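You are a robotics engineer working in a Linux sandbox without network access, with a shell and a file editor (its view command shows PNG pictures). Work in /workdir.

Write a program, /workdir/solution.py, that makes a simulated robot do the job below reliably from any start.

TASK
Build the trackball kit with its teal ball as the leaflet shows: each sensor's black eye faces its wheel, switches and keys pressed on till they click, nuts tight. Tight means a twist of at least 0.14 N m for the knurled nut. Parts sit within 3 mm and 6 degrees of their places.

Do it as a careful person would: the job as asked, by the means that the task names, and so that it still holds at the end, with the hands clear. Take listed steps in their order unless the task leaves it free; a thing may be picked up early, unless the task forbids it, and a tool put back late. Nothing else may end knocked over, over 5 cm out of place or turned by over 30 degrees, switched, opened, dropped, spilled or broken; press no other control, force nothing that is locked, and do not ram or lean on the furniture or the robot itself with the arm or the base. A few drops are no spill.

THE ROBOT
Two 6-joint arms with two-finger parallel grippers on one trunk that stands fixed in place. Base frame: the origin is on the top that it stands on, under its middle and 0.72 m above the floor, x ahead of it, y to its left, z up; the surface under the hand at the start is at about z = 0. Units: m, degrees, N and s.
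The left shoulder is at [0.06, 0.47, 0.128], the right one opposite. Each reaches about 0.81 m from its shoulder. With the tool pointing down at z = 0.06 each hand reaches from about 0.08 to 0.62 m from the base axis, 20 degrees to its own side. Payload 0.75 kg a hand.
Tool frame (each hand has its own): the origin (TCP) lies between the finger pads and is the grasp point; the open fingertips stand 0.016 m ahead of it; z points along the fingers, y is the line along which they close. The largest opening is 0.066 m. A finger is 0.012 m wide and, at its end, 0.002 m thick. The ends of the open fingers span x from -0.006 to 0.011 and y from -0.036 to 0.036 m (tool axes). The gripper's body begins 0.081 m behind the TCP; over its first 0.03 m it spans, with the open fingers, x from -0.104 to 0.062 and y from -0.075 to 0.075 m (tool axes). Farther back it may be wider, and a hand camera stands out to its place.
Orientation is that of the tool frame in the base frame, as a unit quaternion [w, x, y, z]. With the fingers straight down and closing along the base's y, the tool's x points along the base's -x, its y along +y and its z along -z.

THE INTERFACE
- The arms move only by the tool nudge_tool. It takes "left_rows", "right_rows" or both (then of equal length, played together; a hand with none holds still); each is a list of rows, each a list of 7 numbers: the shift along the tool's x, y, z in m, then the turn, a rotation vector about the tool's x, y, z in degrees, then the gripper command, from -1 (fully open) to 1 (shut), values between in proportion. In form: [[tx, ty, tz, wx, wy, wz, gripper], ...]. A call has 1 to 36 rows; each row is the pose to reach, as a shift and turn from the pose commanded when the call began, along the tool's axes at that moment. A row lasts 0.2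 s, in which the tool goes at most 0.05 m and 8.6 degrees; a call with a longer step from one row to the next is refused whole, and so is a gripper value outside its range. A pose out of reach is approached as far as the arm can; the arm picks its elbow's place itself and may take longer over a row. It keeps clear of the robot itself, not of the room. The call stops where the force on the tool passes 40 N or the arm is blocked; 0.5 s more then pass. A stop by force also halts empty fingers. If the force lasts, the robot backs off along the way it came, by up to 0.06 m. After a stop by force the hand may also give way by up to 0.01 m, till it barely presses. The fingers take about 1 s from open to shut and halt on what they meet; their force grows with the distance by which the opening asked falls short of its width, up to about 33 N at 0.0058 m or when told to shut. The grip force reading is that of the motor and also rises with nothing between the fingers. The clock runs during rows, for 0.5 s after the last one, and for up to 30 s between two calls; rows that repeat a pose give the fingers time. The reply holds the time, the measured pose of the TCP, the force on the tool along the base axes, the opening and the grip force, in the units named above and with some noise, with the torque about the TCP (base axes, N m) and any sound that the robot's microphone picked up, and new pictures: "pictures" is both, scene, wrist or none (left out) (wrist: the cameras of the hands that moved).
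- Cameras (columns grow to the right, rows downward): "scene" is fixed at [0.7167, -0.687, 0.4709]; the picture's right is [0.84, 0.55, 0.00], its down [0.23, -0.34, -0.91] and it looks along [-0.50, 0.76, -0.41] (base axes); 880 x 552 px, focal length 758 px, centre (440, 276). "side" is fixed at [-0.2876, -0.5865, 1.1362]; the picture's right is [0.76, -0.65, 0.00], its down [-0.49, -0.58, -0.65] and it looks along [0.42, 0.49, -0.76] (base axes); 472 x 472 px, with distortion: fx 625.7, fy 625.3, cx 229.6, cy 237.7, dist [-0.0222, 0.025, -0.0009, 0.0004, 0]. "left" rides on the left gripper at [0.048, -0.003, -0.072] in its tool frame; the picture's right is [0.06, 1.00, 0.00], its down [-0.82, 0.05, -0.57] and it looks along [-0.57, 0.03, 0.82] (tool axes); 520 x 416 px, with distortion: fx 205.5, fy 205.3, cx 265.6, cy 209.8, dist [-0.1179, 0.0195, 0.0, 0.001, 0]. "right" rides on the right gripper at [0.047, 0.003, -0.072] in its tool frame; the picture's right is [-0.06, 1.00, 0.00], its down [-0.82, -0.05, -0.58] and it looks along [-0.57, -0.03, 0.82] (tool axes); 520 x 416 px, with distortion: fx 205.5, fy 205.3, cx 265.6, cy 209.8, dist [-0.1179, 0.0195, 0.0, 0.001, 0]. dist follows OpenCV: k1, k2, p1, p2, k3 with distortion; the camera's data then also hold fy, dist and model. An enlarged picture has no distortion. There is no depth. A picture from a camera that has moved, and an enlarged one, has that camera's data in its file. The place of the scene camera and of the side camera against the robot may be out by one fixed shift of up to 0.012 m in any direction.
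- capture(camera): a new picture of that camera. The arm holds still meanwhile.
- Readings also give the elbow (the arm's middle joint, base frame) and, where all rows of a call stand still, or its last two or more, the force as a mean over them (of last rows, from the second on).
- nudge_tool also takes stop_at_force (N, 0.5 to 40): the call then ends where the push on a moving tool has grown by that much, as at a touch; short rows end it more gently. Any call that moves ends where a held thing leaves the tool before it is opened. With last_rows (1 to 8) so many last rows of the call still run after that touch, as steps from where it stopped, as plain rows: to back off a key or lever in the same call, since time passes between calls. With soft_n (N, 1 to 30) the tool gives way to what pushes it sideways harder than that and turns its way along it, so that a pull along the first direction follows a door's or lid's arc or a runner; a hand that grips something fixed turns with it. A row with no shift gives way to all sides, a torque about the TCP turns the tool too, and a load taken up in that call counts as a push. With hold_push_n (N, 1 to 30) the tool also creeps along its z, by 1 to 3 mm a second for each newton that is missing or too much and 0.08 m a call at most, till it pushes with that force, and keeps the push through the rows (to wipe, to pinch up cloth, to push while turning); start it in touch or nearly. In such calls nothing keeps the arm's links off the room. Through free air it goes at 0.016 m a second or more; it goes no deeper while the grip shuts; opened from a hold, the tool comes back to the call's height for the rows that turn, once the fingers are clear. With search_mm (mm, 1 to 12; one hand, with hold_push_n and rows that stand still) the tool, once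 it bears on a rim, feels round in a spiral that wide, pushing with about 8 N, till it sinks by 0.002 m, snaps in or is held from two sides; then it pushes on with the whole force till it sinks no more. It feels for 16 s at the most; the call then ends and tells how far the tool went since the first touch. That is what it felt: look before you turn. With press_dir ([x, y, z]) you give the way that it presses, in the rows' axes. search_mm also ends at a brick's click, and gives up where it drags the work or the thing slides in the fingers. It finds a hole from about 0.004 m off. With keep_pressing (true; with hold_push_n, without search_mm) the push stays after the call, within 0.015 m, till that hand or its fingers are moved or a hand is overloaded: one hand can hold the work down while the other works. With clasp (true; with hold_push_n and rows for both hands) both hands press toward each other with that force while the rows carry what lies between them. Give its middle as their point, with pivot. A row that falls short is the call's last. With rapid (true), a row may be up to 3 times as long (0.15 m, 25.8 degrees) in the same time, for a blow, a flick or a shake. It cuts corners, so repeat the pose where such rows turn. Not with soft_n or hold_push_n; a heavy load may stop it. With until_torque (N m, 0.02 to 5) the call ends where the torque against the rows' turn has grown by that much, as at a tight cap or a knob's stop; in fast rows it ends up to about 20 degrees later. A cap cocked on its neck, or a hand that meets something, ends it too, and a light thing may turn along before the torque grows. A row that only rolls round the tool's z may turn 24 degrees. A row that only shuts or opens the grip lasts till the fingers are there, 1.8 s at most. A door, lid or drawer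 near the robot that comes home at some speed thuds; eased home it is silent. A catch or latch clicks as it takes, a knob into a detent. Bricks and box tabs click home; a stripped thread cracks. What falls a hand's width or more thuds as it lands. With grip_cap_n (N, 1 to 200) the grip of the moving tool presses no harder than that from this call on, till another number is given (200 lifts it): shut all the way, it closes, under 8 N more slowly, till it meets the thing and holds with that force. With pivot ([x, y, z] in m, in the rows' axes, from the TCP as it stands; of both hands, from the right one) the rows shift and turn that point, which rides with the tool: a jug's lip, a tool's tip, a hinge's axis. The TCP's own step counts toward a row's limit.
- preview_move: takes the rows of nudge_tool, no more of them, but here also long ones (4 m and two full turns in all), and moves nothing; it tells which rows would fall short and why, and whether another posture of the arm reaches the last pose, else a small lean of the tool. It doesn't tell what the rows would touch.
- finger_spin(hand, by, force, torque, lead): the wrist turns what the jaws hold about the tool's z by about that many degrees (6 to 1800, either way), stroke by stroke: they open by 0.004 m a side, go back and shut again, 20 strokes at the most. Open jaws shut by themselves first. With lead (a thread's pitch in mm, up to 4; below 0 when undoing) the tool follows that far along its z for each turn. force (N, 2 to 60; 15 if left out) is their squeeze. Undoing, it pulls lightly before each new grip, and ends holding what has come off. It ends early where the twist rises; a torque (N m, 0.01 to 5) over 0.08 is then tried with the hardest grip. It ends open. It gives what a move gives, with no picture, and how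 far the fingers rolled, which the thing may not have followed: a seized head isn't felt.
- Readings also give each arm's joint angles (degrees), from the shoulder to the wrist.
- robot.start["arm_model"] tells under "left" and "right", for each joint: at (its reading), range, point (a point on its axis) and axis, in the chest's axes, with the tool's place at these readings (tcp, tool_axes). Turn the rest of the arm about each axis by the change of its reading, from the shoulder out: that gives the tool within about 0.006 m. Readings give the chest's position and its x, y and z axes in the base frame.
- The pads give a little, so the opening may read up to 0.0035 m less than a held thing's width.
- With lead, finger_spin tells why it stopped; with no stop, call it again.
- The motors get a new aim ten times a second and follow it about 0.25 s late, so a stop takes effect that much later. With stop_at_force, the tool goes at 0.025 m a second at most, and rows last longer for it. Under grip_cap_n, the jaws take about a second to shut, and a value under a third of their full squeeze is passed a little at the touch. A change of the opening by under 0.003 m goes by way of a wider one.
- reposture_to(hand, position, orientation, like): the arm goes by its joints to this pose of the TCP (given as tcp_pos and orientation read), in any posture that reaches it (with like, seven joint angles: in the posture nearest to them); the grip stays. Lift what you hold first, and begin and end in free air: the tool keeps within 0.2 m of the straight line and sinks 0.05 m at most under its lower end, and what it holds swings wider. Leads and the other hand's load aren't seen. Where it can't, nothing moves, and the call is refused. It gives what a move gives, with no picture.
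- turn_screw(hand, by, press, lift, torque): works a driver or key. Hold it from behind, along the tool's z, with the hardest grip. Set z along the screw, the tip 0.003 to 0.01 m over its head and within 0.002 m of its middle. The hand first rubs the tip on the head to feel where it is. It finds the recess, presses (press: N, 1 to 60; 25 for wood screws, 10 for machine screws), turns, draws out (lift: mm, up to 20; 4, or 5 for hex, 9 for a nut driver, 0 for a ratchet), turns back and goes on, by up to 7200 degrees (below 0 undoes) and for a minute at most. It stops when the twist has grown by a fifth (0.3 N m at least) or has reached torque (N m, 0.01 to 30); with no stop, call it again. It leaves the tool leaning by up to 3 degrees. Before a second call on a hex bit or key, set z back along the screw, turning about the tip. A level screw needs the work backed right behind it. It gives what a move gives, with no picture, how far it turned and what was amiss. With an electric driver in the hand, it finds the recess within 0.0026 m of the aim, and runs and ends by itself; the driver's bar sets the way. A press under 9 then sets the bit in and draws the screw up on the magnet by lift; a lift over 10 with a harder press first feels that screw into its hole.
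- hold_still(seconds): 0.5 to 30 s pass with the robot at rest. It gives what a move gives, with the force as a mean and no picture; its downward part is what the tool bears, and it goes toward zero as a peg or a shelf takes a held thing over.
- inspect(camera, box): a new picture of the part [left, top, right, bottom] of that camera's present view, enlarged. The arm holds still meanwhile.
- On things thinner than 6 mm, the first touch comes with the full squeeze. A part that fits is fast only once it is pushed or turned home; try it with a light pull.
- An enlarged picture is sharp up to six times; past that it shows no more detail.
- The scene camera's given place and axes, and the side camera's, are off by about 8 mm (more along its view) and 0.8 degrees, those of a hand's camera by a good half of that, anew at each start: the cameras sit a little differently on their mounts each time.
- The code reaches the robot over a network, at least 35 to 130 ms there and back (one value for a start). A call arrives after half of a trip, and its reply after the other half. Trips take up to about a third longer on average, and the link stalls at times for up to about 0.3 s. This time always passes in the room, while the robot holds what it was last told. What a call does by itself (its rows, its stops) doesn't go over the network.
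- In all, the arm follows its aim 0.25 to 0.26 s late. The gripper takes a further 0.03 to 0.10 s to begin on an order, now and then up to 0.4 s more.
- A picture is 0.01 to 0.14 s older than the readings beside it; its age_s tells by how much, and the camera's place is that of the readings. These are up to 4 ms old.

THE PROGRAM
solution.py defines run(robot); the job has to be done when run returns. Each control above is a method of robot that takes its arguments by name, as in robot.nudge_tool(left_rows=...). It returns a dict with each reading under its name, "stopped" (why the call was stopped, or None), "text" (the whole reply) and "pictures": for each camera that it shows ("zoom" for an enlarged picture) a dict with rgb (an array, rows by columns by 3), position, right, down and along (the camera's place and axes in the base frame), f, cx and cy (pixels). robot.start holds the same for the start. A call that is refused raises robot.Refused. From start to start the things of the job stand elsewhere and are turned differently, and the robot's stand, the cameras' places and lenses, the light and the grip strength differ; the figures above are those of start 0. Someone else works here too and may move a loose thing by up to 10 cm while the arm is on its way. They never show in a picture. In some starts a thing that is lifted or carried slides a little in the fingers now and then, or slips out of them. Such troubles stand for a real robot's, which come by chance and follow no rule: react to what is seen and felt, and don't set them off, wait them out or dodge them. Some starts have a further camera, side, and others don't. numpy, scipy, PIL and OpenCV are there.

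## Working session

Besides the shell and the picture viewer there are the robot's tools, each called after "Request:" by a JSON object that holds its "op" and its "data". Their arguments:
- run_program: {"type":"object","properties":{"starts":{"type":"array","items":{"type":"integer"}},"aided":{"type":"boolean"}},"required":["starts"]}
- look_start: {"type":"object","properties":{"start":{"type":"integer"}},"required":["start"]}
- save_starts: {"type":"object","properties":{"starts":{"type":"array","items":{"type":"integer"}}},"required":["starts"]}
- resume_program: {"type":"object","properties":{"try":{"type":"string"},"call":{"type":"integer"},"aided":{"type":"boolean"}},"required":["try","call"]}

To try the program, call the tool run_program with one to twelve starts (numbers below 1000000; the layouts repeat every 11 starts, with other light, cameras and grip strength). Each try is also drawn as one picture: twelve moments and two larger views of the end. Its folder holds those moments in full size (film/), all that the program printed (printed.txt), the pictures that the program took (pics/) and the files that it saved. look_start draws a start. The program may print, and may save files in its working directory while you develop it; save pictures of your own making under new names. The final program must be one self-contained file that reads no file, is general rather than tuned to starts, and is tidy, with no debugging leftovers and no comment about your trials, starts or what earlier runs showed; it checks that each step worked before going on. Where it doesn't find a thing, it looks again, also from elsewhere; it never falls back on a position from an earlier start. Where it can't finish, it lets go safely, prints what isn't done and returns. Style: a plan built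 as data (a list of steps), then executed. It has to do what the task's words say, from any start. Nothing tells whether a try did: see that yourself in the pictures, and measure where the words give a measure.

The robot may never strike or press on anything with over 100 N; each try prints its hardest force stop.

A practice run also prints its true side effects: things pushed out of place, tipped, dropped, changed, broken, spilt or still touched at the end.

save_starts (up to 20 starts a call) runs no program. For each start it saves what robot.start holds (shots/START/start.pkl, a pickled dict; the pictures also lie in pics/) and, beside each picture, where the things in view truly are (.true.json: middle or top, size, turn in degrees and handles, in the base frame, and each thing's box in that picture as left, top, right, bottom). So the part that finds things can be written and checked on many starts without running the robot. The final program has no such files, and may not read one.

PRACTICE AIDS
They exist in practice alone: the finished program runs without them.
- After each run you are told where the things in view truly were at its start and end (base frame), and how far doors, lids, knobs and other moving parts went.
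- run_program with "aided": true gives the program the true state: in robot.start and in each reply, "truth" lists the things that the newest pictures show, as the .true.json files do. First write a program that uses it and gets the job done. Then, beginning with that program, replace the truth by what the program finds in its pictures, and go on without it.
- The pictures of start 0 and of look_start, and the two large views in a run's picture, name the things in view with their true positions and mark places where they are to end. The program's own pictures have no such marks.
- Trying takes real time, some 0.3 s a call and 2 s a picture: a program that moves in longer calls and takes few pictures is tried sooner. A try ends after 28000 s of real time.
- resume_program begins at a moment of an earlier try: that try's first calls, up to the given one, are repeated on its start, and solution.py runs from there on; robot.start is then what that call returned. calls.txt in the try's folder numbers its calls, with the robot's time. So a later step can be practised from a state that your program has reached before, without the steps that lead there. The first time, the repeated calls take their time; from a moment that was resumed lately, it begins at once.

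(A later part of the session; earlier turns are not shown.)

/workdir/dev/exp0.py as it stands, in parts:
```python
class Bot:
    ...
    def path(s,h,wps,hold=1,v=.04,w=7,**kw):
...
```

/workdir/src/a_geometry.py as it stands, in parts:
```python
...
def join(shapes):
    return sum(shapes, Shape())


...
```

Request:
{"op": "run_program", "data": {"starts": [308,309,310,311,312,313,314,315,316,317,318]}}

```text
start 308: the program ran to its end; ended at 1025 s after 800 calls; force stops 0; side effects: none; picture: runs/040_start308/film.png
truly, at the start (base frame, m): trackball base middle [0.285, 0.037, 0.036], turned -89.0 degrees; slotted roller middle [0.225, 0.332, 0.032], turned -93.0 degrees; slotted roller middle [0.265, 0.33, 0.032], turned -93.0 degrees; idler roller middle [0.305, 0.336, 0.032], turned -93.0 degrees; wheel sensor middle [0.267, -0.078, 0.015], turned -75.0 degrees; wheel sensor middle [0.157, 0.335, 0.015], turned 139.0 degrees; top plate middle [0.398, 0.288, 0.008], turned -90.0 degrees; thumb wheel ring middle [0.489, 0.485, 0.005], turned 52.0 degrees; resin ball middle [0.352, -0.102, 0.026], turned -174.0 degrees; switch board middle [0.353, -0.278, 0.007], turned -15.0 degrees; wrist rest middle [0.075, -0.152, 0.012], turned 176.0 degrees; knurled nut middle [0.147, 0.266, 0.008], turned -159.0 degrees; knurled nut middle [0.481, 0.348, 0.008], turned -83.0 degrees; key switch middle [0.244, -0.217, 0.011], turned -164.0 degrees; key switch middle [0.288, 0.147, 0.011], turned 128.0 degrees; key cap middle [0.344, 0.186, 0.008], turned -106.0 degrees
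truly, at the end (base frame, m): trackball base middle [0.285, 0.037, 0.036], turned -89.0 degrees; slotted roller middle [0.322, 0.062, 0.035], turned -179.0 degrees; slotted roller middle [0.357, 0.028, 0.035], turned -89.0 degrees; idler roller middle [0.315, 0.02, 0.035], turned -44.0 degrees; wheel sensor middle [0.356, -0.004, 0.031], turned -89.0 degrees; wheel sensor middle [0.289, 0.061, 0.031], turned -179.0 degrees; top plate middle [0.398, 0.288, 0.008], turned -90.0 degrees; thumb wheel ring middle [0.489, 0.485, 0.005], turned 52.0 degrees; resin ball middle [0.352, -0.102, 0.026], turned -174.0 degrees; switch board middle [0.227, 0.149, 0.017], turned -86.0 degrees; wrist rest middle [0.075, -0.152, 0.012], turned 176.0 degrees; knurled nut middle [0.147, 0.266, 0.008], turned -159.0 degrees; knurled nut middle [0.481, 0.348, 0.008], turned -83.0 degrees; key switch middle [0.226, 0.178, 0.017], turned 93.0 degrees; key switch middle [0.288, 0.147, 0.011], turned 128.0 degrees; key cap middle [0.344, 0.186, 0.008], turned -106.0 degrees
setback: the red switch has not clicked home
setback: the base is not where it was seen
setback: the red switch has not clicked home
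setback: the base is not where it was seen
setback: the fingers did not close on the red switch
setback: the base is not where it was seen
setback: the base is not where it was seen
setback: stopped in row 9 (left hand): the held thing left the tool; the commanded pose is now the measured one
setback: the fingers did not close on the red switch
not done: red switch, yellow switch, red key, yellow key, top plate, first nut, second nut, ring, ball, wrist rest

start 309: the program ran to its end; ended at 2109 s after 1461 calls; force stops 0; side effects: none; picture: runs/040_start309/film.png
truly, at the start (base frame, m): trackball base middle [0.305, 0.0, 0.036], turned -90.0 degrees; slotted roller middle [0.237, 0.209, 0.032], turned -90.0 degrees; slotted roller middle [0.277, 0.209, 0.032], turned -90.0 degrees; idler roller middle [0.317, 0.218, 0.032], turned -90.0 degrees; wheel sensor middle [0.485, 0.217, 0.015], turned 40.0 degrees; wheel sensor middle [0.304, -0.205, 0.015], turned -85.0 degrees; top plate middle [0.495, 0.228, 0.008], turned 165.0 degrees; thumb wheel ring middle [0.438, 0.382, 0.005], turned 137.0 degrees; resin ball middle [0.406, -0.171, 0.033], turned -77.0 degrees; switch board middle [0.058, -0.144, 0.007], turned 117.0 degrees; wrist rest middle [0.4, -0.361, 0.012], turned 120.0 degrees; knurled nut middle [0.093, -0.034, 0.008], turned -136.0 degrees; knurled nut middle [0.129, 0.234, 0.008], turned 99.0 degrees; key switch middle [0.368, 0.16, 0.011], turned 178.0 degrees; key switch middle [0.281, -0.135, 0.011], turned -155.0 degrees; key cap middle [0.146, 0.007, 0.008], turned -122.0 degrees
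truly, at the end (base frame, m): trackball base middle [0.303, 0.003, 0.036], turned -88.0 degrees; slotted roller middle [0.34, 0.029, 0.035], turned -178.0 degrees; slotted roller middle [0.374, -0.004, 0.035], turned -88.0 degrees; idler roller middle [0.333, -0.014, 0.035], turned -43.0 degrees; wheel sensor middle [0.307, 0.028, 0.031], turned -178.0 degrees; wheel sensor middle [0.375, -0.037, 0.031], turned -88.0 degrees; top plate middle [0.35, 0.004, 0.056], turned 92.0 degrees; thumb wheel ring middle [0.351, 0.003, 0.062], turned 24.0 degrees; resin ball middle [0.35, 0.004, 0.056], turned 167.0 degrees; switch board middle [0.274, 0.002, 0.028], turned -88.0 degrees; wrist rest middle [0.229, 0.001, 0.028], turned 92.0 degrees; knurled nut middle [0.348, 0.061, 0.065], turned 116.0 degrees; knurled nut middle [0.352, -0.053, 0.065], turned 30.0 degrees; key switch middle [0.273, 0.03, 0.034], turned 92.0 degrees; key switch middle [0.275, -0.026, 0.034], turned -88.0 degrees; key cap middle [0.273, 0.03, 0.046], turned -178.0 degrees
setback: the top plate is not where it was seen
the trackball is built

start 310: the program ran to its end; ended at 1518 s after 1182 calls; force stops 0; side effects: none; picture: runs/040_start310/film.png
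truly, at the start (base frame, m): trackball base middle [0.295, -0.009, 0.036], turned -93.0 degrees; slotted roller middle [0.237, 0.235, 0.032], turned -83.0 degrees; slotted roller middle [0.276, 0.24, 0.032], turned -83.0 degrees; idler roller middle [0.315, 0.255, 0.032], turned -83.0 degrees; wheel sensor middle [0.32, 0.342, 0.015], turned 125.0 degrees; wheel sensor middle [0.182, 0.286, 0.015], turned 93.0 degrees; top plate middle [0.417, 0.164, 0.008], turned -86.0 degrees; thumb wheel ring middle [0.417, 0.353, 0.005], turned 33.0 degrees; resin ball middle [0.268, -0.189, 0.026], turned -94.0 degrees; switch board middle [0.126, -0.032, 0.007], turned -60.0 degrees; wrist rest middle [0.348, -0.181, 0.012], turned -83.0 degrees; knurled nut middle [0.124, 0.14, 0.008], turned 26.0 degrees; knurled nut middle [0.113, 0.085, 0.008], turned -105.0 degrees; key switch middle [0.241, -0.123, 0.011], turned 108.0 degrees; key switch middle [0.316, -0.295, 0.011], turned 102.0 degrees; key cap middle [0.493, -0.267, 0.008], turned 46.0 degrees
truly, at the end (base frame, m): trackball base middle [0.294, -0.01, 0.036], turned -93.0 degrees; slotted roller middle [0.332, 0.012, 0.035], turned 177.0 degrees; slotted roller middle [0.364, -0.023, 0.035], turned -93.0 degrees; idler roller middle [0.322, -0.029, 0.035], turned -48.0 degrees; wheel sensor middle [0.362, -0.056, 0.031], turned -93.0 degrees; wheel sensor middle [0.3, 0.014, 0.031], turned 177.0 degrees; top plate middle [0.341, -0.012, 0.056], turned -93.0 degrees; thumb wheel ring middle [0.34, -0.012, 0.062], turned -85.0 degrees; resin ball middle [0.34, -0.012, 0.056], turned -100.0 degrees; switch board middle [0.265, -0.008, 0.028], turned -93.0 degrees; wrist rest middle [0.22, -0.005, 0.028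], turned -93.0 degrees; knurled nut middle [0.337, -0.069, 0.065], turned -56.0 degrees; knurled nut middle [0.343, 0.045, 0.065], turned -87.0 degrees; key switch middle [0.266, 0.02, 0.034], turned 87.0 degrees; key switch middle [0.263, -0.036, 0.034], turned 177.0 degrees; key cap middle [0.266, 0.02, 0.046], turned 86.0 degrees
the trackball is built

start 311: the program ran to its end; ended at 1678 s after 1228 calls; force stops 0; side effects: none; picture: runs/040_start311/film.png
truly, at the start (base frame, m): trackball base middle [0.283, -0.001, 0.036], turned -91.0 degrees; slotted roller middle [0.179, 0.233, 0.032], turned -81.0 degrees; slotted roller middle [0.218, 0.239, 0.032], turned -81.0 degrees; idler roller middle [0.256, 0.255, 0.032], turned -81.0 degrees; wheel sensor middle [0.295, -0.173, 0.015], turned 130.0 degrees; wheel sensor middle [0.374, 0.123, 0.025], turned 170.0 degrees; top plate middle [0.362, 0.18, 0.008], turned -90.0 degrees; thumb wheel ring middle [0.503, 0.271, 0.005], turned -142.0 degrees; resin ball middle [0.201, -0.17, 0.026], turned 60.0 degrees; switch board middle [0.046, -0.113, 0.007], turned 165.0 degrees; wrist rest middle [0.079, -0.258, 0.012], turned 154.0 degrees; knurled nut middle [0.396, 0.286, 0.008], turned 68.0 degrees; knurled nut middle [0.109, 0.103, 0.008], turned 0.0 degrees; key switch middle [0.407, 0.079, 0.011], turned -24.0 degrees; key switch middle [0.292, -0.119, 0.011], turned -35.0 degrees; key cap middle [0.39, -0.249, 0.008], turned 21.0 degrees
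truly, at the end (base frame, m): trackball base middle [0.281, 0.001, 0.036], turned -90.0 degrees; slotted roller middle [0.318, 0.026, 0.035], turned -180.0 degrees; slotted roller middle [0.352, -0.009, 0.035], turned -90.0 degrees; idler roller middle [0.31, -0.016, 0.035], turned -45.0 degrees; wheel sensor middle [0.352, -0.041, 0.031], turned -90.0 degrees; wheel sensor middle [0.285, 0.026, 0.031], turned -180.0 degrees; top plate middle [0.327, 0.001, 0.056], turned -90.0 degrees; thumb wheel ring middle [0.327, 0.002, 0.062], turned 143.0 degrees; resin ball middle [0.327, 0.001, 0.056], turned 50.0 degrees; switch board middle [0.251, 0.0, 0.028], turned -89.0 degrees; wrist rest middle [0.206, 0.0, 0.028], turned 91.0 degrees; knurled nut middle [0.328, -0.056, 0.065], turned -8.0 degrees; knurled nut middle [0.327, 0.058, 0.065], turned -43.0 degrees; key switch middle [0.251, 0.028, 0.034], turned -90.0 degrees; key switch middle [0.252, -0.028, 0.034], turned 1.0 degrees; key cap middle [0.251, 0.028, 0.046], turned -90.0 degrees
setback: stopped in row 9 (left hand): the held thing left the tool; the commanded pose is now the measured one
the trackball is built

start 312: the program ran to its end; ended at 1578 s after 1195 calls; force stops 0; side effects: none; picture: runs/040_start312/film.png
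truly, at the start (base frame, m): trackball base middle [0.311, 0.08, 0.036], turned -90.0 degrees; slotted roller middle [0.234, 0.286, 0.032], turned -93.0 degrees; slotted roller middle [0.274, 0.284, 0.032], turned -93.0 degrees; idler roller middle [0.314, 0.292, 0.032], turned -93.0 degrees; wheel sensor middle [0.217, -0.032, 0.015], turned -172.0 degrees; wheel sensor middle [0.42, 0.368, 0.025], turned -24.0 degrees; top plate middle [0.44, 0.297, 0.008], turned -95.0 degrees; thumb wheel ring middle [0.288, 0.383, 0.005], turned 177.0 degrees; resin ball middle [0.332, -0.103, 0.026], turned 12.0 degrees; switch board middle [0.118, 0.122, 0.007], turned 88.0 degrees; wrist rest middle [0.408, -0.241, 0.012], turned -177.0 degrees; knurled nut middle [0.164, 0.21, 0.008], turned 144.0 degrees; knurled nut middle [0.609, 0.363, 0.008], turned 25.0 degrees; key switch middle [0.338, -0.042, 0.011], turned 12.0 degrees; key switch middle [0.439, 0.052, 0.011], turned 165.0 degrees; key cap middle [0.31, -0.17, 0.008], turned 155.0 degrees
truly, at the end (base frame, m): trackball base middle [0.31, 0.081, 0.036], turned -90.0 degrees; slotted roller middle [0.347, 0.106, 0.035], turned -180.0 degrees; slotted roller middle [0.381, 0.071, 0.035], turned -90.0 degrees; idler roller middle [0.339, 0.064, 0.035], turned -45.0 degrees; wheel sensor middle [0.314, 0.105, 0.031], turned -180.0 degrees; wheel sensor middle [0.381, 0.039, 0.031], turned -89.0 degrees; top plate middle [0.357, 0.08, 0.056], turned -89.0 degrees; thumb wheel ring middle [0.357, 0.081, 0.062], turned 84.0 degrees; resin ball middle [0.357, 0.081, 0.056], turned 52.0 degrees; switch board middle [0.281, 0.08, 0.028], turned -90.0 degrees; wrist rest middle [0.236, 0.081, 0.028], turned -90.0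 degrees; knurled nut middle [0.356, 0.138, 0.065], turned 143.0 degrees; knurled nut middle [0.357, 0.024, 0.065], turned 97.0 degrees; key switch middle [0.281, 0.108, 0.034], turned -179.0 degrees; key switch middle [0.281, 0.052, 0.034], turned 90.0 degrees; key cap middle [0.281, 0.108, 0.046], turned -1.0 degrees
setback: the wrist rest is not where it was seen
the trackball is built

start 313: the program ran to its end; ended at 1644 s after 1191 calls; force stops 0; side effects: none; picture: runs/040_start313/film.png
truly, at the start (base frame, m): trackball base middle [0.295, -0.015, 0.036], turned -90.0 degrees; slotted roller middle [0.244, 0.247, 0.032], turned -91.0 degrees; slotted roller middle [0.284, 0.246, 0.032], turned -91.0 degrees; idler roller middle [0.325, 0.255, 0.032], turned -91.0 degrees; wheel sensor middle [0.13, 0.267, 0.015], turned 73.0 degrees; wheel sensor middle [0.431, 0.013, 0.015], turned 171.0 degrees; top plate middle [0.473, 0.246, 0.008], turned -130.0 degrees; thumb wheel ring middle [0.284, 0.441, 0.005], turned 168.0 degrees; resin ball middle [0.1, -0.144, 0.026], turned -162.0 degrees; switch board middle [0.153, -0.219, 0.007], turned 7.0 degrees; wrist rest middle [0.404, -0.352, 0.012], turned 24.0 degrees; knurled nut middle [0.161, 0.26, 0.008], turned 34.0 degrees; knurled nut middle [0.231, 0.333, 0.008], turned -134.0 degrees; key switch middle [0.452, -0.069, 0.011], turned 55.0 degrees; key switch middle [0.248, 0.106, 0.011], turned 139.0 degrees; key cap middle [0.118, 0.102, 0.008], turned 105.0 degrees
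truly, at the end (base frame, m): trackball base middle [0.29, -0.009, 0.036], turned -86.0 degrees; slotted roller middle [0.325, 0.018, 0.035], turned -177.0 degrees; slotted roller middle [0.362, -0.014, 0.035], turned -86.0 degrees; idler roller middle [0.32, -0.024, 0.035], turned 138.0 degrees; wheel sensor middle [0.364, -0.047, 0.031], turned -86.0 degrees; wheel sensor middle [0.293, 0.016, 0.031], turned -176.0 degrees; top plate middle [0.336, -0.005, 0.056], turned -87.0 degrees; thumb wheel ring middle [0.337, -0.005, 0.062], turned -4.0 degrees; resin ball middle [0.336, -0.006, 0.056], turned -169.0 degrees; switch board middle [0.261, -0.01, 0.028], turned -86.0 degrees; wrist rest middle [0.215, -0.014, 0.028], turned 93.0 degrees; knurled nut middle [0.333, 0.051, 0.065], turned 36.0 degrees; knurled nut middle [0.34, -0.063, 0.065], turned 65.0 degrees; key switch middle [0.259, 0.018, 0.034], turned -176.0 degrees; key switch middle [0.263, -0.038, 0.034], turned 93.0 degrees; key cap middle [0.259, 0.018, 0.046], turned 94.0 degrees
the trackball is built

start 314: the program ran to its end; ended at 1493 s after 1124 calls; force stops 0; side effects: none; picture: runs/040_start314/film.png
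truly, at the start (base frame, m): trackball base middle [0.305, -0.035, 0.036], turned 1.0 degrees; slotted roller middle [0.246, 0.231, 0.032], turned -78.0 degrees; slotted roller middle [0.285, 0.239, 0.032], turned -78.0 degrees; idler roller middle [0.322, 0.257, 0.032], turned -78.0 degrees; wheel sensor middle [0.412, 0.353, 0.015], turned 27.0 degrees; wheel sensor middle [0.138, 0.087, 0.015], turned -47.0 degrees; top plate middle [0.101, 0.263, 0.008], turned -107.0 degrees; thumb wheel ring middle [0.368, 0.445, 0.005], turned 13.0 degrees; resin ball middle [0.293, -0.249, 0.026], turned 14.0 degrees; switch board middle [0.136, -0.22, 0.007], turned -19.0 degrees; wrist rest middle [0.425, -0.296, 0.012], turned 123.0 degrees; knurled nut middle [0.469, 0.192, 0.008], turned 115.0 degrees; knurled nut middle [0.214, 0.351, 0.008], turned -178.0 degrees; key switch middle [0.058, -0.049, 0.011], turned -59.0 degrees; key switch middle [0.344, -0.192, 0.011], turned -74.0 degrees; key cap middle [0.412, 0.196, 0.008], turned -133.0 degrees
truly, at the end (base frame, m): trackball base middle [0.298, -0.025, 0.036], turned 1.0 degrees; slotted roller middle [0.272, 0.011, 0.035], turned -89.0 degrees; slotted roller middle [0.306, 0.046, 0.035], turned 1.0 degrees; idler roller middle [0.315, 0.005, 0.035], turned -134.0 degrees; wheel sensor middle [0.339, 0.047, 0.031], turned 1.0 degrees; wheel sensor middle [0.273, -0.021, 0.031], turned -89.0 degrees; top plate middle [0.298, 0.021, 0.056], turned 2.0 degrees; thumb wheel ring middle [0.298, 0.021, 0.062], turned -21.0 degrees; resin ball middle [0.297, 0.021, 0.056], turned 34.0 degrees; switch board middle [0.299, -0.054, 0.028], turned 1.0 degrees; wrist rest middle [0.3, -0.1, 0.028], turned 2.0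 degrees; knurled nut middle [0.24, 0.02, 0.065], turned 138.0 degrees; knurled nut middle [0.354, 0.023, 0.065], turned 180.0 degrees; key switch middle [0.271, -0.055, 0.034], turned 91.0 degrees; key switch middle [0.327, -0.054, 0.034], turned 1.0 degrees; key cap middle [0.271, -0.055, 0.046], turned -179.0 degrees
the trackball is built

start 315: the program ran to its end; ended at 2140 s after 1541 calls; force stops 0; side effects: none; picture: runs/040_start315/film.png
truly, at the start (base frame, m): trackball base middle [0.331, 0.007, 0.036], turned -88.0 degrees; slotted roller middle [0.171, 0.223, 0.032], turned -54.0 degrees; slotted roller middle [0.203, 0.246, 0.032], turned -54.0 degrees; idler roller middle [0.23, 0.278, 0.032], turned -54.0 degrees; wheel sensor middle [0.255, -0.111, 0.015], turned 117.0 degrees; wheel sensor middle [0.404, 0.153, 0.025], turned 115.0 degrees; top plate middle [0.428, 0.209, 0.008], turned -89.0 degrees; thumb wheel ring middle [0.293, 0.427, 0.005], turned 28.0 degrees; resin ball middle [0.333, -0.139, 0.026], turned 134.0 degrees; switch board middle [0.126, -0.101, 0.007], turned -90.0 degrees; wrist rest middle [0.149, -0.242, 0.012], turned -62.0 degrees; knurled nut middle [0.191, -0.088, 0.008], turned -54.0 degrees; knurled nut middle [0.173, 0.371, 0.008], turned -156.0 degrees; key switch middle [0.179, 0.006, 0.011], turned 28.0 degrees; key switch middle [0.304, -0.222, 0.011], turned 93.0 degrees; key cap middle [0.437, -0.24, 0.008], turned 74.0 degrees
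truly, at the end (base frame, m): trackball base middle [0.328, 0.011, 0.036], turned -85.0 degrees; slotted roller middle [0.4, 0.008, 0.035], turned -85.0 degrees; slotted roller middle [0.364, 0.038, 0.035], turned -175.0 degrees; idler roller middle [0.359, -0.004, 0.035], turned -40.0 degrees; wheel sensor middle [0.403, -0.025, 0.031], turned -85.0 degrees; wheel sensor middle [0.331, 0.035, 0.031], turned -175.0 degrees; top plate middle [0.375, 0.015, 0.056], turned -85.0 degrees; thumb wheel ring middle [0.376, 0.014, 0.062], turned -153.0 degrees; resin ball middle [0.375, 0.015, 0.056], turned 141.0 degrees; switch board middle [0.299, 0.009, 0.028], turned -85.0 degrees; wrist rest middle [0.254, 0.004, 0.028], turned 95.0 degrees; knurled nut middle [0.37, 0.072, 0.065], turned -172.0 degrees; knurled nut middle [0.38, -0.042, 0.065], turned -136.0 degrees; key switch middle [0.297, 0.037, 0.034], turned 5.0 degrees; key switch middle [0.302, -0.019, 0.034], turned -174.0 degrees; key cap middle [0.297, 0.037, 0.046], turned 95.0 degrees
setback: the yellow key does not sit in its place
setback: the base is not where it was seen
setback: the base is not where it was seen
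setback: the base is not where it was seen
setback: the base is not where it was seen
setback: the base is not where it was seen
setback: the base is not where it was seen
setback: the base is not where it was seen
the trackball is built

start 316: the program ran to its end; ended at 1638 s after 1166 calls; force stops 0; side effects: none; picture: runs/040_start316/film.png
truly, at the start (base frame, m): trackball base middle [0.305, -0.02, 0.036], turned -87.0 degrees; slotted roller middle [0.209, 0.185, 0.032], turned -76.0 degrees; slotted roller middle [0.248, 0.194, 0.032], turned -76.0 degrees; idler roller middle [0.285, 0.213, 0.032], turned -76.0 degrees; wheel sensor middle [0.436, 0.062, 0.015], turned 124.0 degrees; wheel sensor middle [0.393, 0.323, 0.015], turned -138.0 degrees; top plate middle [0.447, 0.214, 0.008], turned -107.0 degrees; thumb wheel ring middle [0.367, 0.394, 0.005], turned 23.0 degrees; resin ball middle [0.428, -0.17, 0.033], turned -85.0 degrees; switch board middle [0.147, -0.085, 0.007], turned 78.0 degrees; wrist rest middle [0.135, -0.218, 0.012], turned 156.0 degrees; knurled nut middle [0.083, 0.139, 0.008], turned 29.0 degrees; knurled nut middle [0.142, 0.153, 0.008], turned -144.0 degrees; key switch middle [0.406, -0.24, 0.011], turned 127.0 degrees; key switch middle [0.475, -0.052, 0.011], turned -141.0 degrees; key cap middle [0.465, -0.313, 0.008], turned -52.0 degrees
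truly, at the end (base frame, m): trackball base middle [0.301, -0.023, 0.036], turned -89.0 degrees; slotted roller middle [0.338, 0.003, 0.035], turned -179.0 degrees; slotted roller middle [0.372, -0.03, 0.035], turned -89.0 degrees; idler roller middle [0.33, -0.039, 0.035], turned 136.0 degrees; wheel sensor middle [0.305, 0.002, 0.031], turned -179.0 degrees; wheel sensor middle [0.373, -0.064, 0.031], turned -89.0 degrees; top plate middle [0.347, -0.021, 0.056], turned -89.0 degrees; thumb wheel ring middle [0.347, -0.02, 0.062], turned 53.0 degrees; resin ball middle [0.348, -0.022, 0.056], turned -72.0 degrees; switch board middle [0.271, -0.023, 0.028], turned -89.0 degrees; wrist rest middle [0.227, -0.024, 0.028], turned 91.0 degrees; knurled nut middle [0.347, 0.035, 0.065], turned 25.0 degrees; knurled nut middle [0.348, -0.079, 0.065], turned 177.0 degrees; key switch middle [0.271, 0.005, 0.034], turned -180.0 degrees; key switch middle [0.272, -0.051, 0.034], turned -179.0 degrees; key cap middle [0.271, 0.005, 0.046], turned -179.0 degrees
the trackball is built

start 317: the program ran to its end; ended at 1513 s after 1206 calls; force stops 0; side effects: none; picture: runs/040_start317/film.png
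truly, at the start (base frame, m): trackball base middle [0.355, 0.078, 0.036], turned 176.0 degrees; slotted roller middle [0.217, 0.301, 0.032], turned -90.0 degrees; slotted roller middle [0.257, 0.301, 0.032], turned -90.0 degrees; idler roller middle [0.297, 0.31, 0.032], turned -90.0 degrees; wheel sensor middle [0.178, 0.309, 0.015], turned 102.0 degrees; wheel sensor middle [0.489, 0.365, 0.015], turned 36.0 degrees; top plate middle [0.389, 0.294, 0.008], turned -84.0 degrees; thumb wheel ring middle [0.499, 0.476, 0.005], turned 44.0 degrees; resin ball middle [0.427, -0.137, 0.026], turned 145.0 degrees; switch board middle [0.181, -0.089, 0.007], turned 85.0 degrees; wrist rest middle [0.32, -0.196, 0.012], turned 91.0 degrees; knurled nut middle [0.118, 0.351, 0.008], turned -81.0 degrees; knurled nut middle [0.309, 0.505, 0.008], turned 101.0 degrees; key switch middle [0.139, -0.006, 0.011], turned 129.0 degrees; key switch middle [0.164, 0.146, 0.011], turned 115.0 degrees; key cap middle [0.232, 0.155, 0.008], turned 146.0 degrees
truly, at the end (base frame, m): trackball base middle [0.353, 0.084, 0.036], turned 177.0 degrees; slotted roller middle [0.375, 0.045, 0.035], turned 87.0 degrees; slotted roller middle [0.34, 0.014, 0.035], turned 177.0 degrees; idler roller middle [0.333, 0.056, 0.035], turned -139.0 degrees; wheel sensor middle [0.377, 0.078, 0.031], turned 87.0 degrees; wheel sensor middle [0.307, 0.016, 0.031], turned 177.0 degrees; top plate middle [0.349, 0.038, 0.056], turned -3.0 degrees; thumb wheel ring middle [0.35, 0.038, 0.062], turned 34.0 degrees; resin ball middle [0.35, 0.038, 0.056], turned 145.0 degrees; switch board middle [0.354, 0.114, 0.028], turned 177.0 degrees; wrist rest middle [0.356, 0.159, 0.028], turned -3.0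 degrees; knurled nut middle [0.293, 0.041, 0.065], turned -117.0 degrees; knurled nut middle [0.407, 0.035, 0.065], turned 103.0 degrees; key switch middle [0.382, 0.113, 0.034], turned 177.0 degrees; key switch middle [0.326, 0.115, 0.034], turned 87.0 degrees; key cap middle [0.382, 0.113, 0.046], turned 177.0 degrees
the trackball is built

start 318: the program ran to its end; ended at 1487 s after 1131 calls; force stops 0; side effects: none; picture: runs/040_start318/film.png
truly, at the start (base frame, m): trackball base middle [0.311, -0.02, 0.036], turned -90.0 degrees; slotted roller middle [0.192, 0.203, 0.032], turned -87.0 degrees; slotted roller middle [0.232, 0.204, 0.032], turned -87.0 degrees; idler roller middle [0.272, 0.216, 0.032], turned -87.0 degrees; wheel sensor middle [0.326, 0.271, 0.015], turned 20.0 degrees; wheel sensor middle [0.224, 0.371, 0.015], turned 164.0 degrees; top plate middle [0.424, 0.155, 0.008], turned -86.0 degrees; thumb wheel ring middle [0.488, 0.318, 0.005], turned -4.0 degrees; resin ball middle [0.282, -0.154, 0.026], turned -158.0 degrees; switch board middle [0.225, -0.296, 0.007], turned -155.0 degrees; wrist rest middle [0.055, -0.206, 0.012], turned 38.0 degrees; knurled nut middle [0.324, 0.329, 0.008], turned 92.0 degrees; knurled nut middle [0.074, -0.001, 0.008], turned -120.0 degrees; key switch middle [0.176, 0.044, 0.011], turned -90.0 degrees; key switch middle [0.323, 0.093, 0.011], turned 81.0 degrees; key cap middle [0.345, -0.19, 0.008], turned -7.0 degrees
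truly, at the end (base frame, m): trackball base middle [0.307, -0.018, 0.036], turned -89.0 degrees; slotted roller middle [0.344, 0.007, 0.035], turned -179.0 degrees; slotted roller middle [0.378, -0.027, 0.035], turned -89.0 degrees; idler roller middle [0.336, -0.035, 0.035], turned 136.0 degrees; wheel sensor middle [0.378, -0.059, 0.031], turned -89.0 degrees; wheel sensor middle [0.311, 0.007, 0.031], turned -179.0 degrees; top plate middle [0.354, -0.018, 0.056], turned -89.0 degrees; thumb wheel ring middle [0.355, -0.018, 0.062], turned 24.0 degrees; resin ball middle [0.353, -0.018, 0.056], turned -164.0 degrees; switch board middle [0.278, -0.018, 0.028], turned -90.0 degrees; wrist rest middle [0.232, -0.02, 0.028], turned 91.0 degrees; knurled nut middle [0.353, 0.039, 0.065], turned 47.0 degrees; knurled nut middle [0.354, -0.075, 0.065], turned -84.0 degrees; key switch middle [0.277, 0.01, 0.034], turned -90.0 degrees; key switch middle [0.278, -0.046, 0.034], turned 90.0 degrees; key cap middle [0.277, 0.01, 0.046], turned 90.0 degrees
the trackball is built
```

```bash
cd /workdir/dev; cat raw.py; ls ../runs/040_start308; head -5 ../runs/040_start308/calls.txt; ls ../runs/040_start308/pics | wc -l; grep -n -i -E "snap|click|pop" ../runs/040_start308/calls.txt | head
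```

```text
from lib import *
# raw.py RUN cols a-b c ... : raw zoom pictures by file number
d=f'/workdir/runs/{sys.argv[1]}/pics';F={int(os.path.basename(f).split('_')[0]):f for f in glob.glob(d+'/*_zoom.png')};ims=[];cols=int(sys.argv[2])
for a in sys.argv[3:]:
    lo,hi=(a.split('-')*2)[:2]
    for k in sorted(F):
        if int(lo)<=k<=int(hi):
            im=cv2.imread(F[k])[...,::-1].copy();s=min(1,1500/cols/im.shape[1]);im=cv2.resize(im,None,fx=s,fy=s,interpolation=cv2.INTER_AREA);cv2.putText(im,str(k),(2,16),0,.6,(255,255,255),2);ims.append(im)
save('v/a.png',grid(ims,cols))
calls.txt
film
film.png
pics
printed.txt
solution.py
1 4.8 s nudge_tool
2 9.6 s nudge_tool
3 11.1 s nudge_tool
4 11.2 s inspect
5 12.3 s nudge_tool
500
```

View /workdir/runs/040_start315/film.png

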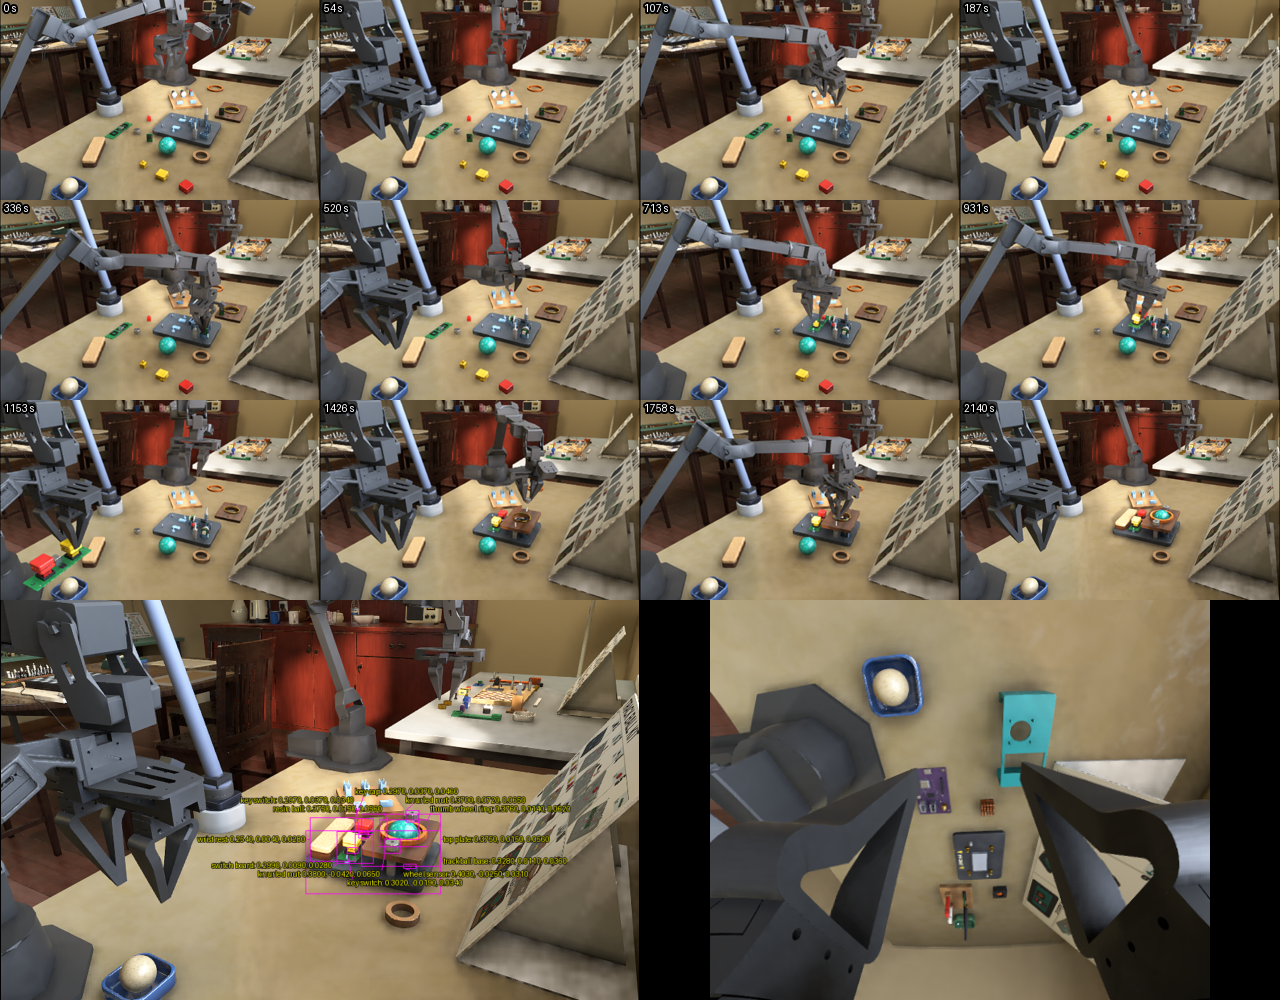

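```bash
cd /workdir/dev; python3 - <<'E'
for s,lo,hi in((315,900,1060),(308,480,760)):
    L=[l.split() for l in open(f'../runs/040_start{s}/calls.txt')]
    import glob,os
    F=sorted(int(os.path.basename(f).split('_')[0]) for f in glob.glob(f'../runs/040_start{s}/pics/*_zoom.png'))
    I=[l for l in L if l[3]=='inspect'];print(s,len(F),len(I),F[:3])
    print(' '.join(f'{f}:c{l[0]}@{l[1]}' for f,l in zip(F,I) if lo<float(l[1])<hi))
E
cat ../runs/040_start308/pics/100_zoom.json 2>/dev/null | head -c 600
```

```text
315 371 371 [5, 7, 9]
745:c695@903.7 747:c697@905.7 752:c702@909.3 759:c709@918.4 760:c710@919.3 777:c726@932.7 778:c727@932.9 784:c733@950.8 785:c734@951.4 797:c746@976.0 799:c748@978.3 806:c754@982.5 813:c761@991.6 814:c762@991.8 825:c773@1001.1 826:c774@1001.3 832:c780@1019.2 833:c781@1020.0 846:c793@1045.2 848:c795@1047.3 853:c800@1050.8 860:c807@1059.9
308 246 246 [5, 7, 9]
425:c386@481.8 426:c387@482.1 432:c393@500.0 435:c395@502.2 439:c399@504.7 447:c407@516.3 448:c408@516.5 452:c412@519.6 453:c413@519.8 464:c424@527.8 470:c429@533.1 471:c430@533.3 474:c433@538.7 476:c435@541.0 481:c440@544.2 488:c447@556.1 489:c448@556.3 497:c455@561.9 498:c456@562.1 505:c463@567.2 511:c469@572.3 512:c470@572.5 520:c478@578.0 540:c497@596.0 541:c498@596.3 546:c503@609.9 547:c504@610.4 552:c508@621.6 554:c510@623.7 559:c515@626.9 565:c521@633.9 566:c522@634.0 571:c527@638.1 572:c528@638.3 577:c533@651.2 578:c534@651.9 592:c547@673.5 594:c549@675.6 600:c555@679.8 608:c563@689.4 609:c564@689.5 615:c569@693.7 616:c570@693.9 624:c578@699.5 641:c595@715.3 642:c596@715.7 648:c601@728.7 649:c602@729.3 653:c606@739.8 655:c608@742.1 660:c613@745.6 667:c620@753.3 668:c621@753.5 674:c627@758.3 675:c628@758.5
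{"position": [0.2381, 0.3209, 0.2687], "right": [-0.9931, -0.1067, -0.0475], "down": [-0.112, 0.7541, 0.6471], "along": [-0.0332, 0.648, -0.7609], "f": 845.6, "cx": 247.6, "cy": 769.2, "age_s": 0.096}
```

```bash
cd /workdir/dev; python3 raw.py 040_start308 4 425-541; cp v/a.png v/b.png; python3 raw.py 040_start315 4 700-778; sed -n 411,430p ../runs/040_start308/calls.txt | tr '\n' ';'
```

```text
411 519.6 s nudge_tool;412 519.6 s inspect;413 519.8 s inspect;414 520.8 s nudge_tool;415 521.6 s nudge_tool;416 522.3 s nudge_tool;417 523.1 s nudge_tool;418 523.8 s nudge_tool;419 524.8 s nudge_tool;420 525.5 s nudge_tool;421 526.3 s nudge_tool;422 527.0 s nudge_tool;423 527.8 s nudge_tool;424 527.8 s inspect;425 528.8 s nudge_tool;426 529.7 s nudge_tool;427 531.5 s nudge_tool;428 533.0 s nudge_tool;429 533.1 s inspect;430 533.3 s inspect;
```

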